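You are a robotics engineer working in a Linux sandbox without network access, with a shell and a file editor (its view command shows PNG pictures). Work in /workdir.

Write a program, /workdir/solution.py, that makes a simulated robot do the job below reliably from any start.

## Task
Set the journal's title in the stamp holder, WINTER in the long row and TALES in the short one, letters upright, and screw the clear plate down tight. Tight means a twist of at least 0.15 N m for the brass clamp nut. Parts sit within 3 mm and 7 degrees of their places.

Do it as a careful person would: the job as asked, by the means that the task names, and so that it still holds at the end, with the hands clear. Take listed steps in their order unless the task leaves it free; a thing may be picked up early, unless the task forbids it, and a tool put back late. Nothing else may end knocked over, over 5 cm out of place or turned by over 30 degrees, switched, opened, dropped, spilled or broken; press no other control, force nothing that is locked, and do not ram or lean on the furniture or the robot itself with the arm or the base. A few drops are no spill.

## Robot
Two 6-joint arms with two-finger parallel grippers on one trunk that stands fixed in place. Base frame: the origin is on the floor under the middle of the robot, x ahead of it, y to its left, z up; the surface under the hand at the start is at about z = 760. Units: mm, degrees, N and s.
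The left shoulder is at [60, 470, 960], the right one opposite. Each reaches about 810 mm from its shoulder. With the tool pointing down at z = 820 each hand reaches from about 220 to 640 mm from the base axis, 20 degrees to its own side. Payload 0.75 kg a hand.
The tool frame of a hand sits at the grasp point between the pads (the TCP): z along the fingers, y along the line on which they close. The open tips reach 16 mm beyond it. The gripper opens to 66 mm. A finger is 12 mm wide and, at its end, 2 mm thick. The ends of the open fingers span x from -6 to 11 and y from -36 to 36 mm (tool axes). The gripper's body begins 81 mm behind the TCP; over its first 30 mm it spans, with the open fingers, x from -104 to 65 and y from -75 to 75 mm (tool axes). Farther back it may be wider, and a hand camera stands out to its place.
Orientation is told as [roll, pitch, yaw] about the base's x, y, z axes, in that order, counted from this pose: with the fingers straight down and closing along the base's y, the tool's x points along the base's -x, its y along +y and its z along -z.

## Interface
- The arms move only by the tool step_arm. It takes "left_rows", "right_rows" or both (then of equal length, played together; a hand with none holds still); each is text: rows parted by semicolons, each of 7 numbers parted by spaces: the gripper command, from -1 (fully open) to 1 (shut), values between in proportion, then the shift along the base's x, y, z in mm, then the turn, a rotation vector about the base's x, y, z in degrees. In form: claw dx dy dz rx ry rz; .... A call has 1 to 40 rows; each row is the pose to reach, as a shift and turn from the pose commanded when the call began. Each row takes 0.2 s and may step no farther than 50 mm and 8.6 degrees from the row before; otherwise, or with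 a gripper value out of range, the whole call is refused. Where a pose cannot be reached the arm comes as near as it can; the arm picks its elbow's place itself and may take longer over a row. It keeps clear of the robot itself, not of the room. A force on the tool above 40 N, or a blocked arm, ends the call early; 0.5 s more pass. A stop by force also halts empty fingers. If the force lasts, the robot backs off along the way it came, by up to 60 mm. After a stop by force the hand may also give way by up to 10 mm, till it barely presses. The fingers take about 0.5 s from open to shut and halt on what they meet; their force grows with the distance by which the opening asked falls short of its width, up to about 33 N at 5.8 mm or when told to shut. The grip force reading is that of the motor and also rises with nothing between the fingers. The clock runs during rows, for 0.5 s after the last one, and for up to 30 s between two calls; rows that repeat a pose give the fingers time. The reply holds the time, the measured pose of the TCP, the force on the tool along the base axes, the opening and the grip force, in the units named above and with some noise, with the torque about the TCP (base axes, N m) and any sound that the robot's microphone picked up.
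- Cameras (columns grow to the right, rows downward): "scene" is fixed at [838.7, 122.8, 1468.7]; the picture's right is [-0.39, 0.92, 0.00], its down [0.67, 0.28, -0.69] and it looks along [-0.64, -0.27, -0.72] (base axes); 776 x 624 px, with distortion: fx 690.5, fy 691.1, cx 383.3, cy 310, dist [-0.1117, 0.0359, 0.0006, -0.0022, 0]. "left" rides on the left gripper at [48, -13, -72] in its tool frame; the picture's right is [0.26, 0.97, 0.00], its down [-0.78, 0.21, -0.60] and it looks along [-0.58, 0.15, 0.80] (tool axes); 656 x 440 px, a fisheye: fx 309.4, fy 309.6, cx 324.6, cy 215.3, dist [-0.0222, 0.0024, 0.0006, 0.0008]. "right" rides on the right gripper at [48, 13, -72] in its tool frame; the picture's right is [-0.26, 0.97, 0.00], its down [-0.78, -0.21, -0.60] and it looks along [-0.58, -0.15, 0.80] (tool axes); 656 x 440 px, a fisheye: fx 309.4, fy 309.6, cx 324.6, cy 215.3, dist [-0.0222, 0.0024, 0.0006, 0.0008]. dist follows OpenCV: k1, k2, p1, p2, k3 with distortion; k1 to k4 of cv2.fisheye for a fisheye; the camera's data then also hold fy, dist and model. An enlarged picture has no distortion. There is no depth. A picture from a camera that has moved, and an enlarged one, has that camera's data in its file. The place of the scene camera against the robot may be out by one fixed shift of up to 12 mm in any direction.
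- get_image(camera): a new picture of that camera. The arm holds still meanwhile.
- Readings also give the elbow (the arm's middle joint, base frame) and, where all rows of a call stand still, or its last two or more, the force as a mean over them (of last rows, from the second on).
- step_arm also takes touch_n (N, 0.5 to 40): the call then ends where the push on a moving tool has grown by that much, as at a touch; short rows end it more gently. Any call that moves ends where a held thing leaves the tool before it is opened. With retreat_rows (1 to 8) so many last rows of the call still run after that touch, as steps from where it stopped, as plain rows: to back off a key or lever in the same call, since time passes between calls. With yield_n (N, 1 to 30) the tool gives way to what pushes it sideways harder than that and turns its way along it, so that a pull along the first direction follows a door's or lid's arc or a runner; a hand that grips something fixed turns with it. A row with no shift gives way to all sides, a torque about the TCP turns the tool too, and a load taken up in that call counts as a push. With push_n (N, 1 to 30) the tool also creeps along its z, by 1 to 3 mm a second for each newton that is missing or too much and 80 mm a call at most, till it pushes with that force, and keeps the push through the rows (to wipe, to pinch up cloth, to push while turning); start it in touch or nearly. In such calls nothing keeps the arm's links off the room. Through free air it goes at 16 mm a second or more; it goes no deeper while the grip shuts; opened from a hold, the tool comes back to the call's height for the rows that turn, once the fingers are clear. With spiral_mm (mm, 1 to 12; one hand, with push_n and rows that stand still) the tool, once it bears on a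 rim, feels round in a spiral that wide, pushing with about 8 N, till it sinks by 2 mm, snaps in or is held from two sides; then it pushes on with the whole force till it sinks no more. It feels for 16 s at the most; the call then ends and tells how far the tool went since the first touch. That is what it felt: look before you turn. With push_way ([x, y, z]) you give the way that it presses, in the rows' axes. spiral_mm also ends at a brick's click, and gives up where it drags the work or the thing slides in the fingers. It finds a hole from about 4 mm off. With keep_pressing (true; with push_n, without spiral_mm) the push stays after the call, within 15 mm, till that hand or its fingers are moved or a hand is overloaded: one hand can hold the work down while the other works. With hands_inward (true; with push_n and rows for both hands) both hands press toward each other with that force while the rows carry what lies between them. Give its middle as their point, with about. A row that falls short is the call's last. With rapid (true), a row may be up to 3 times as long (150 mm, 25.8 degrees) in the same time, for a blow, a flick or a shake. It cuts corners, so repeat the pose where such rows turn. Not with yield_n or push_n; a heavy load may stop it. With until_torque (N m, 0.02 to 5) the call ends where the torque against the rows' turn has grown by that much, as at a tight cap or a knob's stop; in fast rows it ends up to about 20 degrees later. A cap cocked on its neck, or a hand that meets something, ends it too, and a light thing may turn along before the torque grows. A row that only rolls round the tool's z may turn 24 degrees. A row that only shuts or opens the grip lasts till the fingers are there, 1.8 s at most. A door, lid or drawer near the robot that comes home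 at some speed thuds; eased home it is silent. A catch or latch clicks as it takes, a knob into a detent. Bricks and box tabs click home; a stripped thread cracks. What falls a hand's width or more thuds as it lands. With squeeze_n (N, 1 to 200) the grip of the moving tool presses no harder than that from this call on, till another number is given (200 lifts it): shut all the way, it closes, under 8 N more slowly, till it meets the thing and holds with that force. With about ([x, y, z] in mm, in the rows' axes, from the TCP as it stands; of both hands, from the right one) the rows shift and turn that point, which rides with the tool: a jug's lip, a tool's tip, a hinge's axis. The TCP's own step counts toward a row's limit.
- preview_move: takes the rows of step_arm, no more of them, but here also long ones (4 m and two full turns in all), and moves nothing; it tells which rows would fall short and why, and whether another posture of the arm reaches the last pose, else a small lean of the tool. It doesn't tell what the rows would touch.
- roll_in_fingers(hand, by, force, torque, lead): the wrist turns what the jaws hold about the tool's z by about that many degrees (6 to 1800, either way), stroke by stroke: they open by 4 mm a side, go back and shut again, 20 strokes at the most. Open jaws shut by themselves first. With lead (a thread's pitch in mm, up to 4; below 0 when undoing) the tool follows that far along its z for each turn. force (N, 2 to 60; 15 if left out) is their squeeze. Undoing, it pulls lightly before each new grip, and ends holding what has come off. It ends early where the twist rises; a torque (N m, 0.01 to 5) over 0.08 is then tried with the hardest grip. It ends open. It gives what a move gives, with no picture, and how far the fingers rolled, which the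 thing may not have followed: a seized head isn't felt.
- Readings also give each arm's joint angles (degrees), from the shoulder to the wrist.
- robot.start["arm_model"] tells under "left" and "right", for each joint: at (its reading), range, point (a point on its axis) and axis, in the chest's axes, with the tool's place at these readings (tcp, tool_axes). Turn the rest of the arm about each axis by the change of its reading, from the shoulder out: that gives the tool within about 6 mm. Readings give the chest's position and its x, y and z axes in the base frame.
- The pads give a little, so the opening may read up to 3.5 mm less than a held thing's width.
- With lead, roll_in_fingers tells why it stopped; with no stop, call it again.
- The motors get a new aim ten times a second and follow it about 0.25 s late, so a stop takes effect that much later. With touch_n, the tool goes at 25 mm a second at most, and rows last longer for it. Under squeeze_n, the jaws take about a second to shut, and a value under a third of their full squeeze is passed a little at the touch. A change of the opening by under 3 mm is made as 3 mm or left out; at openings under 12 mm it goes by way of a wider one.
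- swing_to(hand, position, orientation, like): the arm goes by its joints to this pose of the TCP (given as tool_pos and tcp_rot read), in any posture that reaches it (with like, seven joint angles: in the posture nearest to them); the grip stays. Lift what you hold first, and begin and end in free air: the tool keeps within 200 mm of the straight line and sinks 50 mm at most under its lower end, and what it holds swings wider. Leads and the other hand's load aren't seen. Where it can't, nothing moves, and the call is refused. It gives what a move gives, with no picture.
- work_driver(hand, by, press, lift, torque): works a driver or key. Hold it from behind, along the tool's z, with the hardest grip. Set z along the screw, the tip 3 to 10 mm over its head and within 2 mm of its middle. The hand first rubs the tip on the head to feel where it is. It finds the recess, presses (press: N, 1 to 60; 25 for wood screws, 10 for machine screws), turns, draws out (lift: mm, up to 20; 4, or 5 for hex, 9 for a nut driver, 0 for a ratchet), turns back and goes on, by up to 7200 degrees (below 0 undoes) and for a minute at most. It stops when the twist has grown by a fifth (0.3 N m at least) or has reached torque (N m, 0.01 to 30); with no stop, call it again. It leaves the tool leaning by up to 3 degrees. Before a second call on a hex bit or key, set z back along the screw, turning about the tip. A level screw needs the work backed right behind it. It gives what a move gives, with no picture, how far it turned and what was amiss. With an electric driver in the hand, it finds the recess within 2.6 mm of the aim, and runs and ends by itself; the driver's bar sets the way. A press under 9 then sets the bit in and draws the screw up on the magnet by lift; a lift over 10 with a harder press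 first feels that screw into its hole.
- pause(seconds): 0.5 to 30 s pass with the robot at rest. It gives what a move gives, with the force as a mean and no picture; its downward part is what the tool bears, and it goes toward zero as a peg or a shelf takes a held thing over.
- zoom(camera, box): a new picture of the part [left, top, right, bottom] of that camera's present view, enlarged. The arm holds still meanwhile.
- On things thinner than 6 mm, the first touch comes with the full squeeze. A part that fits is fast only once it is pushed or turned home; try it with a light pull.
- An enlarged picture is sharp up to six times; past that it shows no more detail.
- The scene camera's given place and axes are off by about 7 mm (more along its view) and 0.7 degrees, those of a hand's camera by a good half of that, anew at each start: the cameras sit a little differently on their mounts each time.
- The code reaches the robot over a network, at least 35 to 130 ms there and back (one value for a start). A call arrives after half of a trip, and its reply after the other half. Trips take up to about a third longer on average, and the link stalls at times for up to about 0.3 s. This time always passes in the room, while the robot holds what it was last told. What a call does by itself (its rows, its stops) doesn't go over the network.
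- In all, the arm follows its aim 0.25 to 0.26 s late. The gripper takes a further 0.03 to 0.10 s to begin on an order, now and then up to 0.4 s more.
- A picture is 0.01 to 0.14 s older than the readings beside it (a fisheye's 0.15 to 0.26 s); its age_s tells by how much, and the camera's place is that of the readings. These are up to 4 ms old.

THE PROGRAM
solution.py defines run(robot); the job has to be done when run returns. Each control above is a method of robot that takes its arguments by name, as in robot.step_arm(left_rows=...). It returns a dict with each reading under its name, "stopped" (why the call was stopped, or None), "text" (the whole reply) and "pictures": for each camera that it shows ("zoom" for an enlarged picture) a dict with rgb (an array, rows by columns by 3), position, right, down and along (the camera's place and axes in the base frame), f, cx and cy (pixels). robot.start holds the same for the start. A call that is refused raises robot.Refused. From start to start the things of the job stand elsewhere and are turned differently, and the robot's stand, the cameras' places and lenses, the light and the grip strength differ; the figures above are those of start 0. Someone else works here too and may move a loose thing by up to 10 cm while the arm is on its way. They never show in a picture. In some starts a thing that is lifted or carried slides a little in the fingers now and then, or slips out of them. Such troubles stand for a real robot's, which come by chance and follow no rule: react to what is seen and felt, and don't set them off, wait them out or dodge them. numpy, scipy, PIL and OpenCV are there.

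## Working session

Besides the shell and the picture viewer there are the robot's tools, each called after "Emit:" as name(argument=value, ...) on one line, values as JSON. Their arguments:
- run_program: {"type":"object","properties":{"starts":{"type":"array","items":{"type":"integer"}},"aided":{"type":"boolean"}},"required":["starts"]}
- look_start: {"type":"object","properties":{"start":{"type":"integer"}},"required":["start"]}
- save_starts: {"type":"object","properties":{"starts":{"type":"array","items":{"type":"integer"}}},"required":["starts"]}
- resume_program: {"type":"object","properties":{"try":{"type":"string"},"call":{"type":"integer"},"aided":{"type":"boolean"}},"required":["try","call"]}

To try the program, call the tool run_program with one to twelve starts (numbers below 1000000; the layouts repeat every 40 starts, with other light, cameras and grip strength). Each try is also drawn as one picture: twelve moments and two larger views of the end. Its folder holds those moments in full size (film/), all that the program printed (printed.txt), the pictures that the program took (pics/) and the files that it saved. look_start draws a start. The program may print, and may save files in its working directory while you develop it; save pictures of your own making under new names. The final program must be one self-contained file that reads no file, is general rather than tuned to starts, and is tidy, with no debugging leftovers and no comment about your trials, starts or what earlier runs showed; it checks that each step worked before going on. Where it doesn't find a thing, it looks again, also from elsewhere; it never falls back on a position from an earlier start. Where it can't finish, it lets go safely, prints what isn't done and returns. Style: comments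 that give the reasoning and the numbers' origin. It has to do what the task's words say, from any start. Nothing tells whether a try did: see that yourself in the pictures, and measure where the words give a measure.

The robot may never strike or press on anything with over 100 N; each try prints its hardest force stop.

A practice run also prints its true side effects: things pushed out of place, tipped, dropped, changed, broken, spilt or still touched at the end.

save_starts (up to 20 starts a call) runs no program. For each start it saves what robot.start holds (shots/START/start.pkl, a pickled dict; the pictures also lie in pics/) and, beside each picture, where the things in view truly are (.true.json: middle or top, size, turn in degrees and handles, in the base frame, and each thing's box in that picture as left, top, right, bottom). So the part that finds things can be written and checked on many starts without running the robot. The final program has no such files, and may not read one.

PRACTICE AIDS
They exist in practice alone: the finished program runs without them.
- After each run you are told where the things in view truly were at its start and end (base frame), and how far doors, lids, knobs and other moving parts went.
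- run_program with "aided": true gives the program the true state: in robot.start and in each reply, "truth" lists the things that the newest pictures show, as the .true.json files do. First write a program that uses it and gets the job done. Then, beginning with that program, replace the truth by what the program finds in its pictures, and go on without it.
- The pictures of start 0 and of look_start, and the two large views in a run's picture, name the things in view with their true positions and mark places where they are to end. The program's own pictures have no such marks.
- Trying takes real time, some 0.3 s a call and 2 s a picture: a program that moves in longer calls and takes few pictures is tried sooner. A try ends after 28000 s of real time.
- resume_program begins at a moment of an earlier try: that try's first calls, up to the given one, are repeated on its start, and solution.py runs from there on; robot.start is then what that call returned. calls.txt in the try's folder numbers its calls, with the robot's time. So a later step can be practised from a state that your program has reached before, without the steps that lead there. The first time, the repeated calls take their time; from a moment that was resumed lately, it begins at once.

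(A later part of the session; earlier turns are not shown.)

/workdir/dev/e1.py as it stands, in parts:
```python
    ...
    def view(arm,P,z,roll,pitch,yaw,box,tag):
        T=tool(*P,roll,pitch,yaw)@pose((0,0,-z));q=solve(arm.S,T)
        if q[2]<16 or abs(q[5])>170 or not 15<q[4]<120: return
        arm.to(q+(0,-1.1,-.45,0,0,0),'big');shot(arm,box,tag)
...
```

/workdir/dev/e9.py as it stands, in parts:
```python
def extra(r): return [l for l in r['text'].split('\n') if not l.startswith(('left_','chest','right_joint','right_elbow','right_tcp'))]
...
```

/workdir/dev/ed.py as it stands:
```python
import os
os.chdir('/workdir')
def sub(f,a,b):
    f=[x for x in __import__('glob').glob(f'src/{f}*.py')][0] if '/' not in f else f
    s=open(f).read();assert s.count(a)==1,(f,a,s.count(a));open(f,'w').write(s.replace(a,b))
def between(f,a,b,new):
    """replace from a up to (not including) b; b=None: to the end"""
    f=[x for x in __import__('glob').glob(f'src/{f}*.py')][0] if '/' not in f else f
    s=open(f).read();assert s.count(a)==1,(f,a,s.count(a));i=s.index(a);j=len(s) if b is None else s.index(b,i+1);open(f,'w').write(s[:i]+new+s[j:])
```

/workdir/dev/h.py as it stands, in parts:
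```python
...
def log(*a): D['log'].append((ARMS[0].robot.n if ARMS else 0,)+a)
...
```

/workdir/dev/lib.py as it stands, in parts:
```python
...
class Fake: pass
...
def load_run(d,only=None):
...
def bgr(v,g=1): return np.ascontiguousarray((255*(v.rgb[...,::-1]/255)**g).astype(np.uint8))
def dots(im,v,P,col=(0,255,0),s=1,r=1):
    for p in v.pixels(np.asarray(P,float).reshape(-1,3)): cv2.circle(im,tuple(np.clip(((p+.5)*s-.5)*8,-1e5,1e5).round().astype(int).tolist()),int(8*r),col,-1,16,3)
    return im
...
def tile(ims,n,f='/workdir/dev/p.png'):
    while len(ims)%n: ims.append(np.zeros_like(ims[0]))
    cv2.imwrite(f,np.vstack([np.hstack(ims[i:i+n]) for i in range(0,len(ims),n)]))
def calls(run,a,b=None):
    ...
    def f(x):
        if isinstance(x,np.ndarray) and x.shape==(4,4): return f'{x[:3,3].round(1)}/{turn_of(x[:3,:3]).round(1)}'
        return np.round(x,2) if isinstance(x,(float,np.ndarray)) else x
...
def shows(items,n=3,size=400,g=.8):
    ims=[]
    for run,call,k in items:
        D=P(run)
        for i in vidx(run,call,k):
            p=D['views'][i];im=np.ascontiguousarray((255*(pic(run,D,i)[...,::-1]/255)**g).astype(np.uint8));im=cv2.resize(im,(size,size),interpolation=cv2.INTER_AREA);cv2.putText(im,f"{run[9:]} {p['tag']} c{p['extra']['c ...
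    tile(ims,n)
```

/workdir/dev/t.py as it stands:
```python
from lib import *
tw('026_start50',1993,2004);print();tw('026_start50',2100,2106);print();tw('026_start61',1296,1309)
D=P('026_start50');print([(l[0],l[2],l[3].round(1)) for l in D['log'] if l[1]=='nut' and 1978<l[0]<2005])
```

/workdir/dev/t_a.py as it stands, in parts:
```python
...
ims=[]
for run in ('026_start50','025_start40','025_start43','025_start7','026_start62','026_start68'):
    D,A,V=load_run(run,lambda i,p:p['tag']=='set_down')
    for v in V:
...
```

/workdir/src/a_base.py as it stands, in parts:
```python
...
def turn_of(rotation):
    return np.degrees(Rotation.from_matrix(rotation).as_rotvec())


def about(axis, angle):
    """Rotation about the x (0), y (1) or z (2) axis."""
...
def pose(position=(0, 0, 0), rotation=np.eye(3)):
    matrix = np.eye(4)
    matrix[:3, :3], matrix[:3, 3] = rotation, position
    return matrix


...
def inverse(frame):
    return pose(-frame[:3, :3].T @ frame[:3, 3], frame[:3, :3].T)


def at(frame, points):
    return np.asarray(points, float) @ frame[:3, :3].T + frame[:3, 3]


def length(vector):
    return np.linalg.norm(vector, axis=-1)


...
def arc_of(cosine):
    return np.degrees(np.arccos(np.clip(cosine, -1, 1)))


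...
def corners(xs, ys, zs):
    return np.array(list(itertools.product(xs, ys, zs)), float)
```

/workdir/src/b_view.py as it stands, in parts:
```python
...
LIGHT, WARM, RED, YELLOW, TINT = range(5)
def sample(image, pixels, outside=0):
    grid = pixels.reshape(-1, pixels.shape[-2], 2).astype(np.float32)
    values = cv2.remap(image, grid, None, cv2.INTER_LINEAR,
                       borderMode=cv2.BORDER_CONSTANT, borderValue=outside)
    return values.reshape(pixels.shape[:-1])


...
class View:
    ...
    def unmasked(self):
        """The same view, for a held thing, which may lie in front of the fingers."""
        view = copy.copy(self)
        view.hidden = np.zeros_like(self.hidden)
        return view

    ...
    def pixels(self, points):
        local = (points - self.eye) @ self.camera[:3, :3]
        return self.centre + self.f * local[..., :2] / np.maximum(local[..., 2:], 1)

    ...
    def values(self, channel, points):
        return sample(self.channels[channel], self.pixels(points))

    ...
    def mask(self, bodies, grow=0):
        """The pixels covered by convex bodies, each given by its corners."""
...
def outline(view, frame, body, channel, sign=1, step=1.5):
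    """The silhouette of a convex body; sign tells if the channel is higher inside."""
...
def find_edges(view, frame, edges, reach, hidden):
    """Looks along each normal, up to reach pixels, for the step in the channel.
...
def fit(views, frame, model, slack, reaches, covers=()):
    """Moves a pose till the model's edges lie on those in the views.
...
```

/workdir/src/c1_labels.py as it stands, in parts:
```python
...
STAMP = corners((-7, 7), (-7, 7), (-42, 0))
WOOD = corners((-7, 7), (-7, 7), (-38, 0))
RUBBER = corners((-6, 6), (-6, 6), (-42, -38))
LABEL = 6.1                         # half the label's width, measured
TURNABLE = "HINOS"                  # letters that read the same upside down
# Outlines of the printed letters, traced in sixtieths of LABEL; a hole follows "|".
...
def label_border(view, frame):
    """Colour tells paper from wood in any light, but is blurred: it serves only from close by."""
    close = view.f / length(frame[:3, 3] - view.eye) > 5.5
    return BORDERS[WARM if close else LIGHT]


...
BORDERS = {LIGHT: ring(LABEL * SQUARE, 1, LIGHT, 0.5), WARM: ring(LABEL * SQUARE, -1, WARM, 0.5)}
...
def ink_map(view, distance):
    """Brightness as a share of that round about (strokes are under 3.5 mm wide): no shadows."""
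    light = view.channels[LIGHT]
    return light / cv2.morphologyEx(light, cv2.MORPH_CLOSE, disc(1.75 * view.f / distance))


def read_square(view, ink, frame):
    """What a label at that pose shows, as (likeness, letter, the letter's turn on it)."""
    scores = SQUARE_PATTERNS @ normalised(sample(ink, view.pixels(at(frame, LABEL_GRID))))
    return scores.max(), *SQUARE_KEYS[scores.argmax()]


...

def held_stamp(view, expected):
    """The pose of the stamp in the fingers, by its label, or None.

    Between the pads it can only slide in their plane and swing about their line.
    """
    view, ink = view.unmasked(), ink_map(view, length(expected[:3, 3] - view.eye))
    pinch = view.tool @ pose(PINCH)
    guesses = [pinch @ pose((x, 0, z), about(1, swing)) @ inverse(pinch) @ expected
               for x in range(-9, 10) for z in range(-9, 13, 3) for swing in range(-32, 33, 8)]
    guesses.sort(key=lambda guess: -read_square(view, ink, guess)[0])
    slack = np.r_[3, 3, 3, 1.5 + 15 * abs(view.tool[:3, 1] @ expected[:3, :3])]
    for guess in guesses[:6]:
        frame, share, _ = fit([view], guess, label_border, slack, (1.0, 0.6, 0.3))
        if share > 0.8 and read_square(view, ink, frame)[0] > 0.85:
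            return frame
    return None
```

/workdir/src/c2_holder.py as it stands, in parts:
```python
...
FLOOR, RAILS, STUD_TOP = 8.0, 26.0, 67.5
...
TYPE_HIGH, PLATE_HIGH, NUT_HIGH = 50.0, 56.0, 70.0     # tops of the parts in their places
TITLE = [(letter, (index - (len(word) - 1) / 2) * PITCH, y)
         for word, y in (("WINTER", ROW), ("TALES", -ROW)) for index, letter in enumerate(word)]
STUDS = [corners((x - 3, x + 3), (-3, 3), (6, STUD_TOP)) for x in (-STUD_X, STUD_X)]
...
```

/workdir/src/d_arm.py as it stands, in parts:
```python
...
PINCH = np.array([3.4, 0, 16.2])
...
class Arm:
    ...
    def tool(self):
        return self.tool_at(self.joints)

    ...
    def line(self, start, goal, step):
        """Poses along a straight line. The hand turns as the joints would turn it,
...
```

View /workdir/dev/p.png

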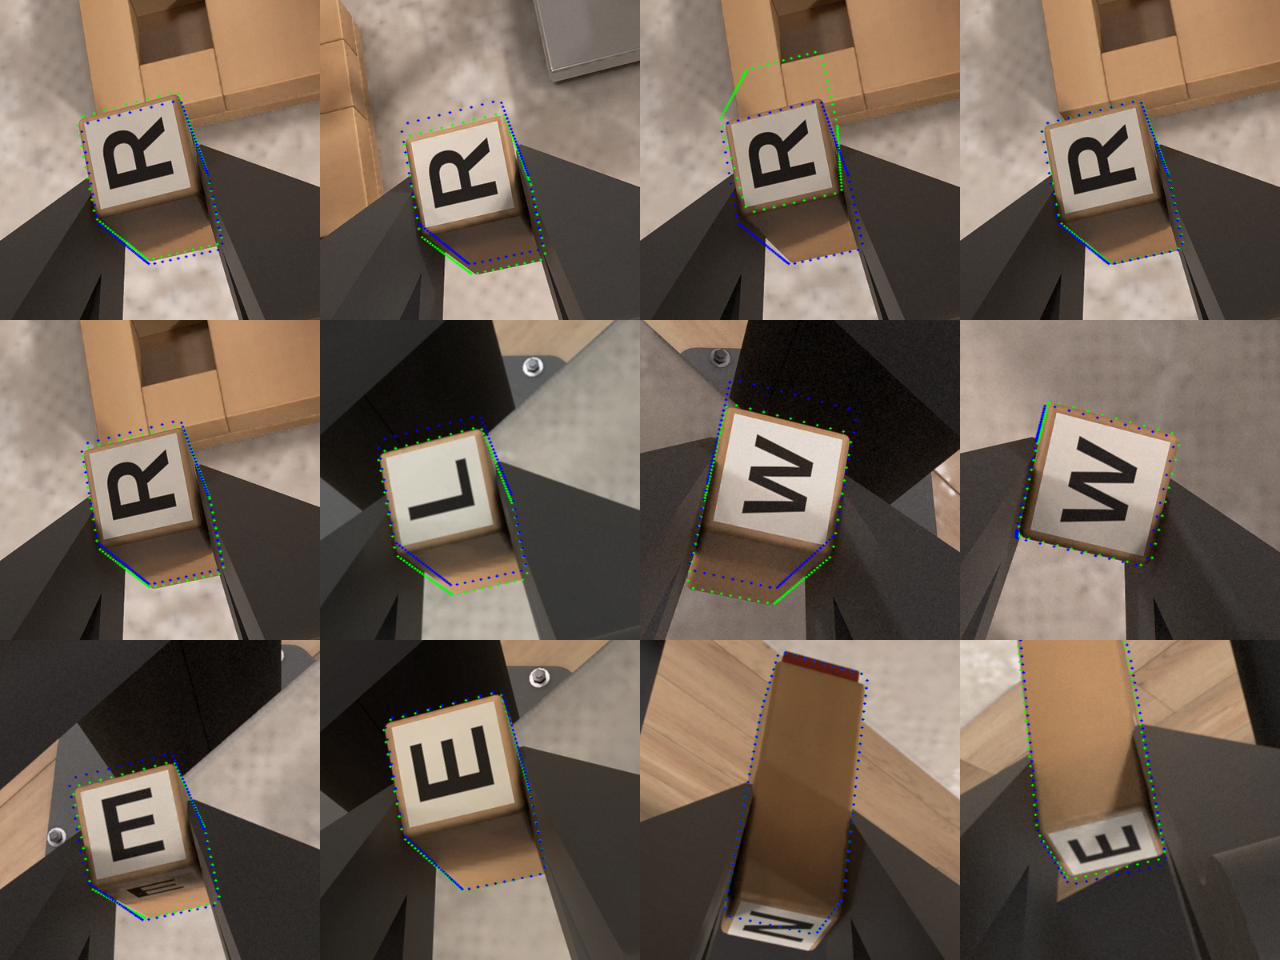

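```bash
cd /workdir/dev; cat > t_b.py <<'E'
from lib import *
def body_edges(view, frame):
    return outline(view, frame, np.vstack([WOOD, RUBBER]), WARM, step=0.6)
def held2(view, expected):
    front, ink = view.unmasked(), ink_map(view, length(expected[:3, 3] - view.eye))
    pinch = view.tool @ pose(PINCH)
    slack = np.r_[3, 3, 3, 1.5 + 15 * abs(view.tool[:3, 1] @ expected[:3, :3])]
    def model(seen, frame):
        return label_border(seen, frame) if seen is front else body_edges(seen, frame)
    best=0,None;al=[]
    for swing in range(-36, 37, 9):
        guess=max((pinch @ pose((x, 0, z), about(1, swing)) @ inverse(pinch) @ expected for x in range(-9, 10) for z in range(-9, 13, 3)),key=lambda g:read_square(front, ink, g)[0])
        frame, share, _ = fit([front], guess, label_border, slack, (1.0, 0.6))
        if share>0.6:
            frame,_,count=fit([front,view],frame,model,slack,(2,1,.5,.3))
            lk=read_square(front, ink, frame)[0]
            sw=length(turn_of(expected[:3,:3].T@frame[:3,:3]))
            al.append((round(sw),count,round(lk,2)))
            if lk>0.8 and count-0.3*sw>best[0]: best=count-0.3*sw,frame
    return best[1],al
ims=[]
def rel(v,f,held):
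    if f is None: return None
    d=inverse(pose(PINCH))@inverse(v.tool)@f@inverse(held)@pose(PINCH);return np.r_[d[:3,3],turn_of(d[:3,:3])].round(1)
for run in ('026_start50','026_start61','025_start43','026_start62','026_start68','026_start73'):
    D,A,V=load_run(run,lambda i,p:p['tag'] in('set_down','insert'));dif=[];t0=time.time()
    for v in V:
        c=v.extra['call'];mv=[l for l in D['log'] if l[1]=='move' and l[0]<=c][-1]
        g=mv[5];lean=arc_of(-g[2,2])*np.sign(g[2,0])
        held=inverse(g);f=held_stamp(v,v.tool@held);f2,al=held2(v,v.tool@held)
        a,b=rel(v,f,held),rel(v,f2,held)
        if f is None or f2 is None or abs(a-b).max()>1.5 or abs(b[4])>8:
            print(run[9:],c,v.tag,round(lean),a,b,sorted(set(al),key=lambda x:-x[1])[:3])
            im=bgr(v,.8)
            for ff,col in((f,(255,0,0)),(f2,(0,255,0))):
                if ff is not None: dots(im,v,at(ff,outline(v,ff,WOOD,WARM)[:,:3]),col)
            im=cv2.resize(im[100:620,70:590],(250,250),interpolation=cv2.INTER_AREA);cv2.putText(im,f'{run[9:]} {c}',(4,14),0,.5,(0,0,255));ims.append(im)
        else: dif.append(b-a)
    print(run,len(dif),np.mean(dif,0),np.std(dif,0),(time.time()-t0)/len(V))
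tile(ims[:20],5)
E
python3 t_b.py | cut -c1-200
```

```text
50 984 set_down 45 [ 5.5 -0.1  7.7  0.2 34.8  0.3] [-0.3  0.2  1.7 -0.2 -1.2 -0.3] [(1, np.int64(161), np.float32(0.94)), (35, np.int64(114), np.float32(0.85)), (35, np.int64(113), np.float32(0.85))]
026_start50 21 [-0.1   0.06  0.12 -0.17 -0.26 -0.09] [0.25 0.18 0.34 0.71 0.43 0.3 ] 0.39408728209408844
61 335 insert 15 [ -2.8  -0.2  -3.3   0.3 -18.4  -0.2] [ 1.4 -0.  -2.9 -0.1 -0.1 -0.3] [(0, np.int64(162), np.float32(0.95)), (14, np.int64(151), np.float32(0.95)), (25, np.int64(91), np.float32(0.97)
61 346 insert 15 [ -2.6  -0.3  -3.1   0.4 -17.   -0.2] [ 1.2 -0.1 -2.6  0.3 -0.  -0.9] [(1, np.int64(179), np.float32(0.94)), (1, np.int64(178), np.float32(0.94)), (19, np.int64(111), np.float32(0.96)
61 355 insert 15 [ -2.7  -0.2  -3.5   0.5 -18.1  -0.4] [ 1.4 -0.1 -3.   0.7 -0.4 -0.3] [(1, np.int64(153), np.float32(0.94)), (1, np.int64(152), np.float32(0.94)), (14, np.int64(135), np.float32(0.95)
026_start61 14 [-0.02  0.18  0.01 -0.69 -0.06 -0.19] [0.16 0.09 0.19 0.29 0.42 0.3 ] 0.3998895673190846
025_start43 14 [-0.14  0.15  0.09 -0.61 -0.31 -0.03] [0.22 0.17 0.32 0.56 0.33 0.36] 0.3799771411078317
62 131 insert 30 [-0.2 -0.3  2.1 -0.1  0.3 -0.7] [-0.3 -0.8  2.4  1.9  0.2  0.2] [(2, np.int64(156), np.float32(0.98)), (2, np.int64(155), np.float32(0.98)), (2, np.int64(154), np.float32(0.98))]
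62 299 set_down -30 None [-1.5 -0.1 -2.7 -0.1  0.3 -0.9] [(1, np.int64(186), np.float32(0.98)), (7, np.int64(110), np.float32(0.51))]
62 407 insert 0 [-0.9 -0.2  1.6 -0.3  1.1 -0.5] [-1.2  0.2  1.9 -2.3  0.6 -1.1] [(3, np.int64(155), np.float32(0.96)), (3, np.int64(154), np.float32(0.96)), (7, np.int64(96), np.float32(0.85))]
62 502 set_down 0 [-0.5 -0.1  0.4  0.3  0.7 -0.3] [-1.6 -0.1  2.   0.9  0.1 -0.8] [(1, np.int64(161), np.float32(0.89)), (1, np.int64(160), np.float32(0.9)), (1, np.int64(160), np.float32(0.89))]
62 530 insert 0 [-0.8 -0.2 -0.2 -0.7  1.  -1. ] [-0.8  0.3 -0.4 -2.5  0.6 -1.3] [(3, np.int64(138), np.float32(0.95)), (30, np.int64(89), np.float32(0.49))]
62 590 insert 0 [ 0.3 -0.2 -0.1 -0.2  1.  -0.4] [ 0.4  0.2 -0.3 -1.8  0.8 -0.6] [(2, np.int64(170), np.float32(0.97)), (2, np.int64(169), np.float32(0.97)), (2, np.int64(168), np.float32(0.97))]
026_start62 10 [-0.24  0.11  0.24 -0.34 -0.24 -0.18] [0.32 0.07 0.46 0.55 0.3  0.52] 0.37182487547397614
68 239 insert 30 [-0.1  0.1 -1.9  0.3 -1.   0.5] [ 0.2 -0.2 -1.5  1.1  0.7  1.2] [(2, np.int64(173), np.float32(0.97))]
68 342 set_down -30 None [-2.1  0.2 -0.5 -0.5  0.3  0.9] [(1, np.int64(168), np.float32(0.92)), (1, np.int64(150), np.float32(0.64)), (27, np.int64(111), np.float32(0.86))]
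68 810 set_down 15 [ -4.5   0.4  -0.4  -0.5 -28.5   1.1] [ 1.   0.   2.4  1.3 -0.1  1.9] [(2, np.int64(164), np.float32(0.94)), (3, np.int64(150), np.float32(0.94)), (2, np.int64(146), np.float32(0.94
68 990 insert 0 [-0.2 -0.  -0.3 -0.4  1.1  0.3] [-0.3  0.4 -0.2 -2.1  0.8 -0.2] [(2, np.int64(160), np.float32(0.95)), (2, np.int64(159), np.float32(0.95)), (2, np.int64(154), np.float32(0.95))]
026_start68 20 [-0.14  0.09  0.2  -0.27 -0.07 -0.24] [0.29 0.14 0.43 0.58 0.38 0.25] 0.36420977115631104
73 218 insert 30 [-0.5  0.  -0.4 -0.1 -0.9  0. ] [-0.6 -0.6 -0.1  2.3 -0.7  1.2] [(3, np.int64(165), np.float32(0.95)), (3, np.int64(164), np.float32(0.95))]
026_start73 19 [-0.16  0.11  0.29 -0.26  0.07 -0.4 ] [0.36 0.15 0.47 0.69 0.32 0.27] 0.39435449838638303
```

View /workdir/dev/p.png

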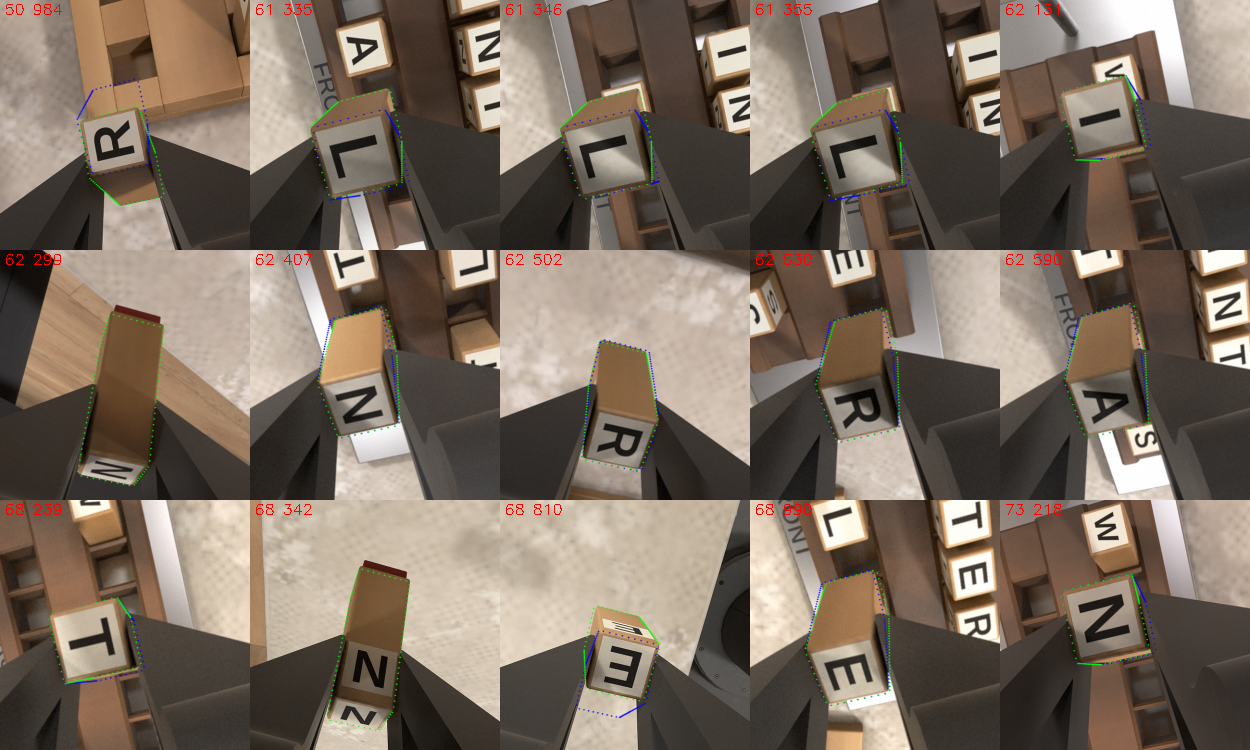

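```bash
cd /workdir/dev; cat > e1.py <<'E'
from ed import *
between('c1','def held_stamp',None,'''def held_stamp(view, expected):
    """The pose of the stamp in the fingers, or None.

    Between the pads it can only slide in their plane and swing about their line. The
    label alone looks the same under two swings, so the stamp's outline has to fit too.
    """
    front, ink = view.unmasked(), ink_map(view, length(expected[:3, 3] - view.eye))
    pinch = view.tool @ pose(PINCH)
    slack = np.r_[3, 3, 3, 0.02 + 15 * abs(view.tool[:3, 1] @ expected[:3, :3])]

    def model(seen, frame):
        return label_border(seen, frame) if seen is front else outline(seen, frame, SOLID, WARM, step=0.6)

    def likeness(frame):
        return read_square(front, ink, frame)[0]

    fits = []
    for swing in range(-36, 37, 9):
        guess = max((pinch @ pose((x, 0, z), about(1, swing)) @ inverse(pinch) @ expected
                     for x in range(-9, 10) for z in range(-9, 13, 3)), key=likeness)
        frame = fit([front], guess, label_border, slack, (1.0, 0.6))[0]
        frame, _, count = fit([front, view], frame, model, slack, (2, 1, 0.5, 0.3))
        # Of two swings that fit about equally well, the smaller is the likelier.
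        fits.append((count - 0.3 * length(turn_of(expected[:3, :3].T @ frame[:3, :3])), frame))
    frame = max(fits, key=lambda result: result[0])[1]
    frame, share, _ = fit([front], frame, label_border, (3, 3, 3, 0.02, 0.02, 0.02), (0.6, 0.3))
    return frame if share > 0.7 and likeness(frame) > 0.85 else None
''')
sub('c1','RUBBER = corners((-6, 6), (-6, 6), (-42, -38))\n','RUBBER = corners((-6, 6), (-6, 6), (-42, -38))\nSOLID = np.vstack([corners((-7, 7), (-7, 7), (-38, 0)), RUBBER])\n')
sub('c1','WOOD = corners((-7, 7), (-7, 7), (-38, 0))\n','')
sub('c1','np.vstack([WOOD, RUBBER])','SOLID')
E
python3 e1.py; cat > t_b.py <<'E'
from lib import *
def rel(v,f,held):
    if f is None: return None
    d=inverse(pose(PINCH))@inverse(v.tool)@f@inverse(held)@pose(PINCH);return np.r_[d[:3,3],turn_of(d[:3,:3])].round(1)
for run in ('026_start50','026_start61','025_start43','026_start62','026_start68','026_start73','026_start64','026_start83','025_start5','025_start33'):
    D,A,V=load_run(run,lambda i,p:p['tag'] in('set_down','insert'));dif=[];t0=time.time()
    for v in V:
        c=v.extra['call'];mv=[l for l in D['log'] if l[1]=='move' and l[0]<=c][-1]
        g=mv[5];lean=arc_of(-g[2,2])*np.sign(g[2,0])
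        held=inverse(g);f=held_stamp(v,v.tool@held);a=rel(v,f,held)
        if f is None or abs(a[4])>3 or abs(a[:3]).max()>4: print(run[9:],c,v.tag,round(lean),a)
        if f is not None: dif.append(a)
    print(run,len(dif),np.mean(dif,0),np.std(dif,0),round((time.time()-t0)/len(V),2))
E
python3 t_b.py | cut -c1-200
```

```text
50 285 insert 15 [-1.5  0.1  4.8 -0.   0.5  0. ]
026_start50 22 [-0.02  0.14  0.21  0.   -0.08  0.  ] [0.97 0.1  1.47 0.   0.81 0.  ] 0.25
61 304 insert 15 [-0.1 -0.  -0.1  0.  -6.3 -0. ]
61 388 insert 15 [-2.  -0.2  1.6  0.  -6.7 -0. ]
026_start61 17 [-0.34 -0.11 -0.2   0.   -0.59  0.  ] [1.45 0.06 1.75 0.   2.27 0.  ] 0.27
43 129 insert -15 [ 2.8  1.  -4.1 -0.  -1.1  0. ]
025_start43 14 [ 0.11  0.12 -0.94  0.    0.18  0.  ] [1.34 0.28 2.   0.   1.21 0.  ] 0.26
026_start62 16 [-0.08 -0.23  0.3   0.    0.51  0.  ] [0.65 0.11 1.17 0.   0.78 0.  ] 0.27
68 342 set_down -30 None
026_start68 23 [-0.05  0.18  0.52  0.   -0.09  0.  ] [0.77 0.13 1.9  0.   0.74 0.  ] 0.26
026_start73 20 [-0.06  0.06 -0.19  0.    0.29  0.  ] [0.65 0.13 1.24 0.   0.88 0.  ] 0.27
026_start64 16 [0.05 0.   0.25 0.   0.1  0.  ] [0.78 0.09 1.78 0.   0.49 0.  ] 0.29
83 98 insert 15 [ -4.1  -0.7  -0.8   0.  -19.5  -0. ]
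83 236 insert -15 None
026_start83 14 [ 0.42 -0.43 -0.81  0.   -0.76  0.  ] [1.58 0.13 1.39 0.   5.23 0.  ] 0.27Traceback (most recent call last):
  File "/workdir/dev/t_b.py", line 6, in <module>
    D,A,V=load_run(run,lambda i,p:p['tag'] in('set_down','insert'));dif=[];t0=time.time()
          ~~~~~~~~^^^^^^^^^^^^^^^^^^^^^^^^^^^^^^^^^^^^^^^^^^^^^^^^^
  File "/workdir/dev/lib.py", line 14, in load_run
    D=pickle.load(open(glob.glob(f'/workdir/runs/{d}')[0]+'/log.pkl','rb'));r=Fake();r.start=D['start'];A={s:Arm(r,s) for s in('left','right')};V=[]
EOFError: Ran out of input
```

```bash
cd /workdir/dev; cat > t_c.py <<'E'
from lib import *
def rel(v,f,held):
    if f is None: return None
    d=inverse(pose(PINCH))@inverse(v.tool)@f@inverse(held)@pose(PINCH);return np.r_[d[:3,3],turn_of(d[:3,:3])].round(1)
ims=[];_fit=fit
def fit(*a,**k):
    r=_fit(*a,**k);LOG.append(r);return r
import lib;lib.fit=fit
for run,cs in (('026_start61',(304,388)),('026_start68',(342,)),('026_start83',(98,236)),('025_start43',(129,))):
    D,A,V=load_run(run,lambda i,p:p['extra']['call'] in cs)
    for v in V:
        c=v.extra['call'];mv=[l for l in D['log'] if l[1]=='move' and l[0]<=c][-1];LOG=[]
        g=mv[5];held=inverse(g);f=held_stamp(v,v.tool@held);print(run,c,[(float(rel(v,r[0],held)[4]),int(r[2])) for r in LOG[1::2]],LOG[-1][1:])
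        f=LOG[-1][0];im=bgr(v,.8);dots(im,v,at(f,outline(v,f,SOLID,WARM)[:,:3]));dots(im,v,at(f,BORDERS[0][:,:3]),(0,0,255),r=.7);f=v.tool@held;dots(im,v,at(f,outline(v,f,SOLID,WARM)[:,:3]),(255,0,0));ims.append(im[170:590,120:540])
tile(ims,3)
E
python3 t_c.py | cut -c1-260
```

```text
026_start61 304 [(-6.3, 163), (-6.3, 163), (-6.3, 163), (-6.3, 163), (-6.3, 163), (-6.3, 163), (-6.3, 163), (-6.1, 40), (8.2, 50)] (np.float64(1.0), np.int64(92))
026_start61 388 [(-6.7, 155), (-6.7, 155), (-0.5, 135), (-0.5, 135), (-0.5, 135), (-0.5, 136), (-0.5, 135), (-0.5, 135), (-0.5, 136)] (np.float64(0.8586956521739131), np.int64(79))
026_start68 342 [(-30.4, 93), (-30.2, 93), (-30.3, 92), (0.3, 141), (2.5, 128), (2.7, 138), (15.6, 95), (32.4, 71), (31.7, 46)] (np.float64(0.6739130434782609), np.int64(62))
026_start83 98 [(-19.5, 134), (-26.0, 81), (-0.1, 126), (-0.1, 126), (-0.1, 126), (-0.1, 126), (-0.1, 126), (8.2, 108), (8.2, 108)] (np.float64(0.782608695652174), np.int64(72))
026_start83 236 [(-0.2, 109), (-0.2, 108), (-0.2, 108), (-0.2, 108), (-0.2, 108), (-0.2, 108), (11.7, 78), (31.0, 75), (16.8, 121)] (np.float64(0.6413043478260869), np.int64(59))
025_start43 129 [(-12.0, 68), (-12.4, 68), (-1.2, 159), (-1.2, 158), (-1.1, 159), (10.0, 85), (18.9, 68), (14.9, 76), (34.1, 46)] (np.float64(0.782608695652174), np.int64(72))
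```

View /workdir/dev/p.png

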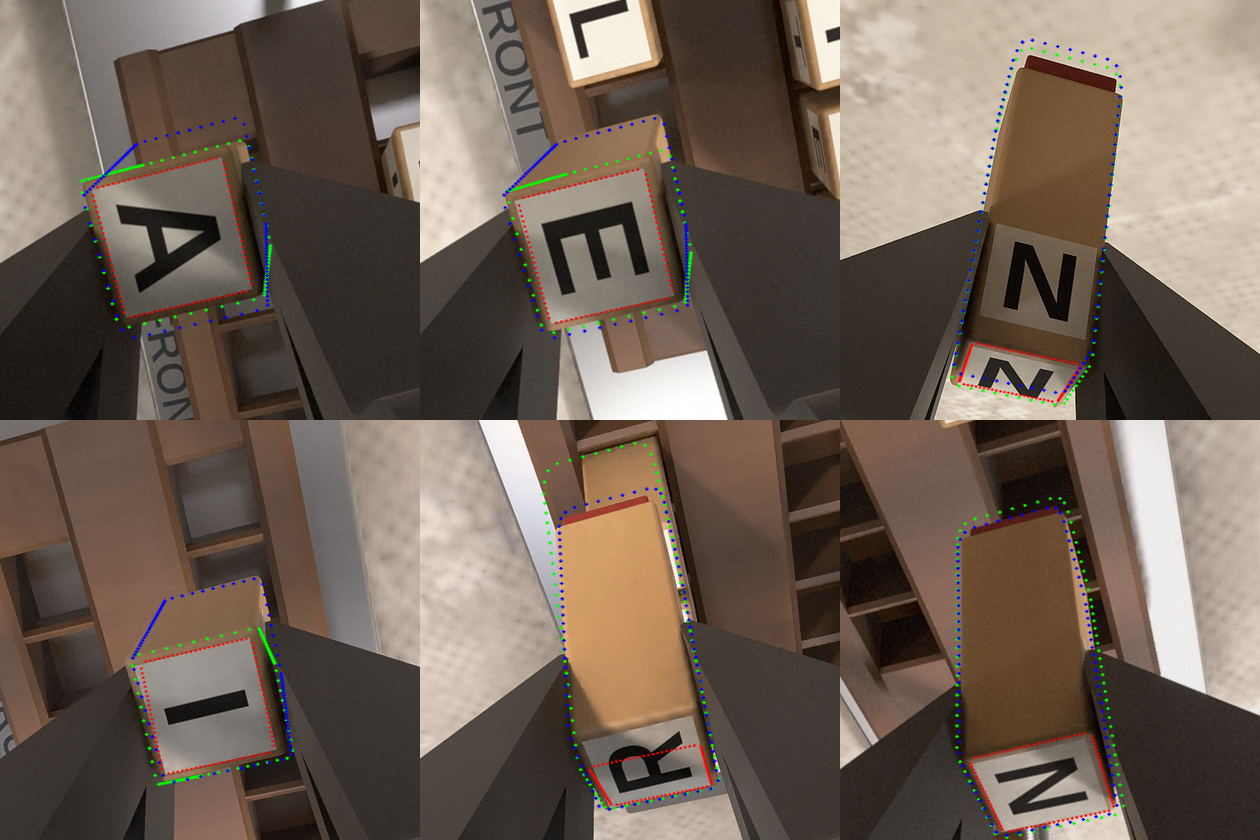

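```bash
cd /workdir/dev; cat > t_b.py <<'E'
from lib import *
def rel(v,f,held):
    d=inverse(pose(PINCH))@inverse(v.tool)@f@inverse(held)@pose(PINCH);return np.r_[d[:3,3],turn_of(d[:3,:3])].round(1)
def held3(view, expected):
    view, ink = view.unmasked(), ink_map(view, length(expected[:3, 3] - view.eye))
    pinch = view.tool @ pose(PINCH)
    slack = np.r_[3, 3, 3, 1 + 15 * abs(view.tool[:3, 1] @ expected[:3, :3])]
    def likeness(frame): return read_square(view, ink, frame)[0]
    def misfit(frame):
        edges = label_border(view, frame)
        targets, normals, weights, _ = find_edges(view, frame, edges, 3, view.hidden)
        misses = np.sum((targets - view.pixels(at(frame, edges[:, :3]))) * normals, 1)
        return np.mean(np.where(weights > 0, np.minimum(abs(misses), 1.5), 1.5))
    out=[]
    for swing in range(-36, 37, 9):
        guess = max((pinch @ pose((x, 0, z), about(1, swing)) @ inverse(pinch) @ expected
                     for x in range(-9, 10) for z in range(-9, 13, 3)), key=likeness)
        frame,share,_ = fit([view], guess, label_border, slack, (1.0, 0.6,0.3))
        out.append((misfit(frame),frame,share,likeness(frame)))
    return out
for run in ('026_start50','026_start61','025_start43','026_start62','026_start68','026_start73','026_start64','026_start83','025_start40','025_start33','025_start7'):
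    D,A,V=load_run(run,lambda i,p:p['tag'] in('set_down','insert'));dif=[];M=[]
    for v in V:
        c=v.extra['call'];mv=[l for l in D['log'] if l[1]=='move' and l[0]<=c][-1]
        g=mv[5];lean=arc_of(-g[2,2])*np.sign(g[2,0])
        held=inverse(g);o=sorted(held3(v,v.tool@held),key=lambda r:r[0]);a=rel(v,o[0][1],held)
        alt=[r for r in o if abs(rel(v,r[1],held)[4]-a[4])>5][:1]
        f=lambda r:f'[m{r[0]:.2f} sw{rel(v,r[1],held)[4]} sh{r[2]:.2f} lk{r[3]:.2f}]'
        if abs(a[4])>2.5 or o[0][0]>.6 or alt and alt[0][0]-o[0][0]<.12: print(' ',run[9:],c,v.tag,round(lean),a,f(o[0]),*map(f,alt))
        dif.append(a);M.append(o[0][0])
    print(run,len(dif),np.mean(dif,0),np.std(dif,0),np.round(np.median(M),2))
E
python3 t_b.py | cut -c1-200
```

```text
026_start50 22 [0.06 0.1  0.16 0.13 0.15 0.06] [0.82 0.05 1.51 0.37 0.45 0.29] 0.07
  61 304 insert 15 [-0.1 -0.1 -0.1  0.3 -6.4 -0.1] [m0.07 sw-6.4 sh1.00 lk0.97] [m1.15 sw25.6 sh0.34 lk0.27]
026_start61 17 [-0.16 -0.1  -0.29  0.06 -0.02 -0.2 ] [1.37 0.03 1.68 0.2  1.63 0.26] 0.05
025_start43 14 [-0.01  0.01 -0.64  0.14  0.58  0.05] [1.16 0.12 1.76 0.32 0.68 0.24] 0.08
026_start62 16 [ 0.03 -0.21  0.18  0.04  0.59 -0.59] [0.56 0.08 1.15 0.31 0.46 0.31] 0.13
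026_start68 24 [-0.04  0.15  0.45  0.09  0.22  0.54] [0.8  0.12 1.8  0.27 0.57 0.42] 0.09
026_start73 20 [ 0.02  0.03 -0.24  0.13  0.42 -0.07] [0.58 0.06 1.21 0.3  0.51 0.19] 0.06
  64 95 insert -15 [-1.1 -0.1  3.4  1.1  0.9  0.1] [m0.21 sw0.9 sh0.97 lk0.94] [m0.30 sw-6.2 sh0.95 lk0.46]
026_start64 16 [ 0.09 -0.    0.24  0.01  0.28  0.05] [0.81 0.07 1.77 0.42 0.49 0.24] 0.08
026_start83 15 [ 0.71 -0.39 -0.75  0.13  0.71 -0.92] [0.98 0.07 1.42 0.26 0.62 0.28] 0.08
025_start40 19 [ 0.21  0.01  0.49 -0.01  0.38 -0.22] [0.92 0.04 0.97 0.38 0.47 0.33] 0.08Traceback (most recent call last):
  File "/workdir/dev/t_b.py", line 22, in <module>
    D,A,V=load_run(run,lambda i,p:p['tag'] in('set_down','insert'));dif=[];M=[]
          ~~~~~~~~^^^^^^^^^^^^^^^^^^^^^^^^^^^^^^^^^^^^^^^^^^^^^^^^^
  File "/workdir/dev/lib.py", line 14, in load_run
    D=pickle.load(open(glob.glob(f'/workdir/runs/{d}')[0]+'/log.pkl','rb'));r=Fake();r.start=D['start'];A={s:Arm(r,s) for s in('left','right')};V=[]
EOFError: Ran out of input
```

```bash
cd /workdir/dev; cat > e1.py <<'E'
from ed import *
between('c1','def held_stamp',None,'''def held_stamp(view, expected):
    """The pose of the stamp in the fingers, by its label, or None.

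    Between the pads it can only slide in their plane and swing about their line.
    """
    view, ink = view.unmasked(), ink_map(view, length(expected[:3, 3] - view.eye))
    pinch = view.tool @ pose(PINCH)
    slack = np.r_[3, 3, 3, 1 + 15 * abs(view.tool[:3, 1] @ expected[:3, :3])]

    def likeness(frame):
        return read_square(view, ink, frame)[0]

    def misfit(frame):
        edges = label_border(view, frame)
        targets, normals, weights, _ = find_edges(view, frame, edges, 3, view.hidden)
        misses = np.sum((targets - view.pixels(at(frame, edges[:, :3]))) * normals, 1)
        return np.mean(np.where(weights > 0, np.minimum(abs(misses), 1.5), 1.5))

    guesses = [max((pinch @ pose((x, 0, z), about(1, swing)) @ inverse(pinch) @ expected
                    for x in range(-9, 10) for z in range(-9, 13, 3)), key=likeness)
               for swing in range(-36, 37, 9)]
    # A square looks nearly the same under two swings, but only the true one fits to 0.1 pixel.
    frame = min((fit([view], guess, label_border, slack, (1.0, 0.6, 0.3))[0] for guess in guesses), key=misfit)
    return frame if misfit(frame) < 0.7 and likeness(frame) > 0.85 else None
''')
sub('c1','SOLID = np.vstack([corners((-7, 7), (-7, 7), (-38, 0)), RUBBER])\n','')
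sub('c1','RUBBER = corners(','WOOD = corners((-7, 7), (-7, 7), (-38, 0))\nRUBBER = corners(')
sub('c1','frame, SOLID,','frame, np.vstack([WOOD, RUBBER]),')
E
python3 e1.py
cat > t_a.py <<'E'
from lib import *
calls('026_start50',181,193)
calls('026_start83',615,630)
shows([('026_start50',191,1),('026_start83',628,2)],3,420)
E
python3 t_a.py | cut -c1-200
```

```text
181 zoom  sight/move_stamp/move_stamp 
182 step 361.6 glide/travel/move_stamp l [297.8 354.1 961.2] d[-2.2 -7.8  1.2] rot4.7 w66.0 F[0.7, -0.1, 0.7] r [311.9 115.2 849.7] d[-2.   0.5 -2.1] rot0.3 w49.8 F[-1.1, -3.8, -2.2] 
183 swin 362.4 swing/renew_command/travel r [311.8 114.9 847.9] d[-2.1  0.2 -3.8] rot0.3 w49.8 F[7.8, 15.9, -0.6] 
185 zoom  sight/move_stamp/move_stamp 
186 step 365.0 grip/grip_on/take r [312.3 115.1 853.9] d[-1.6  0.4  2.1] rot0.3 w22.8 F[-4.4, -9.5, -0.9] 
187 step 367.0 glide/settle/reach_down r [315.8 114.7 831.2] d[0.5 0.  0.7] rot0.2 w22.8 F[-3.9, -9.2, -1.1] 
188 step 368.4 glide/lower/reach_down r [315.  113.4 823.6] d[-0.2 -1.3 -0.9] rot0.4 w22.8 F[-3.6, -7.6, -2.0] 
189 step 369.7 glide/lower/reach_down r [315.2 113.3 817.6] d[-0.1 -1.4 -1. ] rot0.3 w22.8 F[3.7, 8.5, -1.3] 
190 step 371.3 glide/lower/reach_down r [316.  116.2 821.8] d[0.8 1.5 9.3] rot0.5 w22.8 F[-0.1, -1.6, 0.5] 
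191 step 372.1 lower/reach_down/grip_on r [315.3 114.8 822.1] d[0.  0.1 0.7] rot0.1 w22.8 F[-3.8, -7.8, -2.1] 
192 step 373.5 grip/let_go/withdraw r [315.6 114.7 822.3] d[0.3 0.  1. ] rot0.1 w31.8 F[-3.6, -8.0, -1.3] 
193 step 376.1 glide/let_go/withdraw r [315.4 115.9 862.5] d[0.2 1.2 5.2] rot0.4 w31.8 F[-5.4, -12.1, -0.4] 
615 step 1155.5 glide/travel/look_at_ends l [299.7 362.1 960.5] d[-0.3  0.2  0.5] rot0.2 w23.1 F[0.2, -0.9, -0.6] r [ 374.7 -409.1  844.3] d[ 0.1 -0.6  0.2] rot0.2 w66.0 F[1.4, -0.4, -0.9] 
617 zoom  look_at_ends/lay_plate/attempt 
618 step 1160.0 glide/travel/lay_plate r [ 374.3 -478.6  838.1] d[-0.4 -0.4  1.6] rot0.2 w63.0 F[0.5, 0.8, -0.1] 
620 zoom  lay_plate/attempt 
621 step 1162.3 grip/grip_on/take 
622 step 1164.5 glide/settle/reach_down r [ 374.  -478.7  806.1] d[-0.7 -0.6 -0.5] rot0.1 w63.0 F[-0.5, -0.2, -0.3] 
623 step 1165.8 glide/lower/reach_down r [ 374.9 -477.9  799.9] d[ 0.2  0.2 -0.7] rot0.3 w63.0 F[1.3, -0.6, -1.1] 
624 step 1167.2 glide/lower/reach_down r [ 373.9 -478.1  793.1] d[-0.8 -0.  -1.4] rot0.3 w63.0 F[-2.8, 0.3, -2.3] 
625 step 1168.3 glide/lower/reach_down r [ 374.8 -478.3  791.8] d[ 0.1 -0.1 -0.8] rot0.2 w63.0 F[-2.7, -0.6, -2.4] 
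626 step 1169.7 grip/shut/grip_on r [ 375.  -478.2  791.9] d[ 0.3 -0.  -0.7] rot0.2 w53.4 F[-2.7, -0.2, -0.9] 
627 step 1171.8 glide/take/lay_plate r [ 375.9 -478.3  814.8] d[ 1.2 -0.1  0.2] rot0.3 w0.0 F[-1.4, -0.8, 0.0] stopped in row 7 (right hand): the held thing left the tool; the commanded pose is now th
628 swin 1172.6 swing/anchor/glide r [ 375.7 -478.4  814.9] d[-0.2 -0.1 -1.9] rot0.1 w0.0 F[2.1, 0.2, -3.9] 
629 step 1174.0 grip/let_go/withdraw r [ 375.8 -478.3  815. ] d[-0.1  0.  -1.8] rot0.1 w9.9 F[0.7, -0.1, -3.1] 
630 step 1176.5 glide/let_go/withdraw r [ 375.9 -478.   852.2] d[ 0.   0.2 -0.6] rot0.1 w9.9 F[1.9, -0.7, -2.0] 
```

View /workdir/dev/p.png

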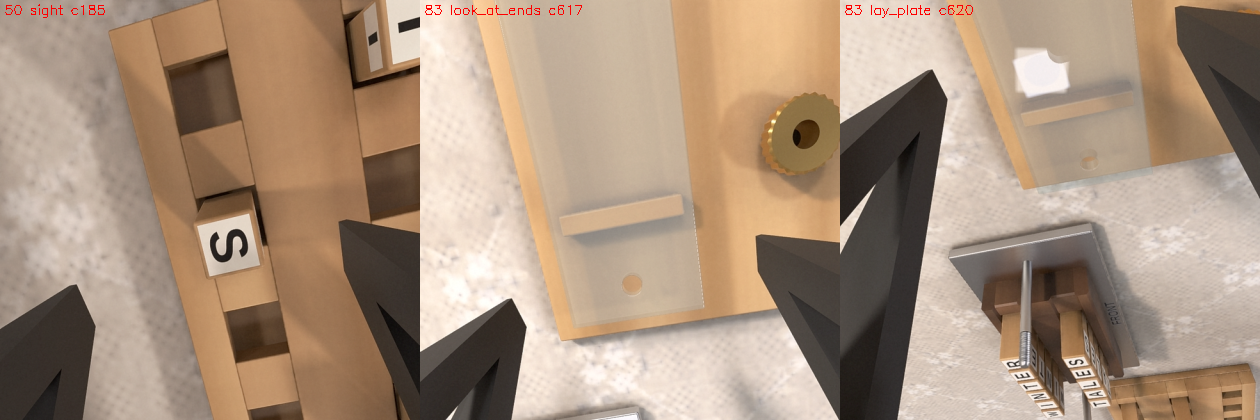

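```bash
cd /workdir/dev; cat > t_a.py <<'E'
from lib import *
shows([('026_start68',1065,2),('026_start68',1156,2),('026_start83',765,2),('026_start83',855,2)],4,330)
for s in (50,61,62,64,68,73,83):
    run=f'026_start{s}';D,A,V=load_run(run,lambda i,p:p['tag']=='find_holder')
    S=D['snaps'];ks=sorted(S);out=[]
    lp=[l[0] for l in D['log'] if l[1]=='plate left' and l[2]<3]
    for i in range(0,len(V),3):
        vs=V[i:i+3];c=vs[-1].extra['call'];k=[k for k in ks if k>=c and S[k]['job']['holder'] is not None]
        if not k: continue
        H=S[k[0]]['job']['holder'];o=[]
        for v in vs:
            P=at(H,np.array([(x,y,RAILS) for x in range(-50,51,4) for y in (-3,0,3)],float))
            hid=v.hidden|v.mask([at(H,STAMP+(x,y,TYPE_HIGH)) for _,x,y in TITLE]+[at(H,s_) for s_ in STUDS],2);ok=sample(hid,v.pixels(P)[None],1)[0]==0
            o.append((round(float(np.median(v.values(WARM,P[None])[0][ok])-v.arm.cast[WARM]),2),round(float(np.median(v.values(RED,P[None])[0][ok])-v.arm.cast[RED]),2)) if ok.sum()>10 else None)
        out.append(f"{c}{'P' if lp and c>lp[0] else ''}:{o}")
    print(s,*out[:2],*out[-2:],sep='\n   ')
E
python3 t_a.py | cut -c1-200
```

```text
50
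   83:[(0.35, 0.22), (0.37, 0.23), (0.36, 0.22)]
   271:[(0.32, 0.2), (0.33, 0.21), (0.33, 0.21)]
   1571:[(0.23, 0.17), (0.22, 0.17), (0.23, 0.16)]
   2087P:[(-0.12, -0.05), (-0.12, -0.05), (-0.11, -0.05)]
61
   82:[(0.33, 0.21), (0.37, 0.22), (0.35, 0.22)]
   633:[(0.21, 0.15), (0.23, 0.17), (0.2, 0.14)]
   819:[(0.21, 0.15), (0.22, 0.16), (0.19, 0.14)]
   828:[(0.21, 0.15), (0.22, 0.16), (0.2, 0.15)]
62
   82:[(0.34, 0.21), (0.34, 0.21), (0.35, 0.21)]
   393:[(0.26, 0.18), (0.28, 0.18), (0.3, 0.19)]
   1307P:[(-0.12, -0.06), (-0.12, -0.06), (-0.12, -0.06)]
   1387P:[(-0.12, -0.06), (-0.12, -0.06), (-0.12, -0.06)]
64
   82:[(0.34, 0.2), (0.35, 0.21), (0.37, 0.22)]
   634:[(0.23, 0.16), (0.19, 0.14), (0.24, 0.17)]
   1597P:[(-0.12, -0.06), (-0.12, -0.06), (-0.11, -0.06)]
   1697P:[(-0.12, -0.06), (-0.12, -0.06), (-0.11, -0.05)]
68
   85:[(0.35, 0.22), (0.37, 0.23), (0.36, 0.22)]
   174:[(0.35, 0.22), (0.39, 0.24), (0.36, 0.22)]
   1817P:[(-0.09, -0.05), (-0.1, -0.04), (-0.1, -0.05)]
   1828P:[(-0.1, -0.05), (-0.1, -0.04), (-0.1, -0.04)]
73
   82:[(0.35, 0.22), (0.38, 0.23), (0.36, 0.22)]
   172:[(0.36, 0.22), (0.39, 0.23), (0.36, 0.22)]
   172:[(0.36, 0.22), (0.39, 0.23), (0.36, 0.22)]
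   790:[(0.23, 0.16), (0.25, 0.18), (0.22, 0.16)]
83
   82:[(0.34, 0.21), (0.37, 0.22), (0.35, 0.22)]
   602:[(0.21, 0.15), (0.21, 0.16), (0.21, 0.15)]
   1480P:[(-0.13, -0.06), (-0.13, -0.07), (-0.13, -0.06)]
   1489P:[(-0.13, -0.06), (-0.13, -0.06), (-0.13, -0.06)]
```

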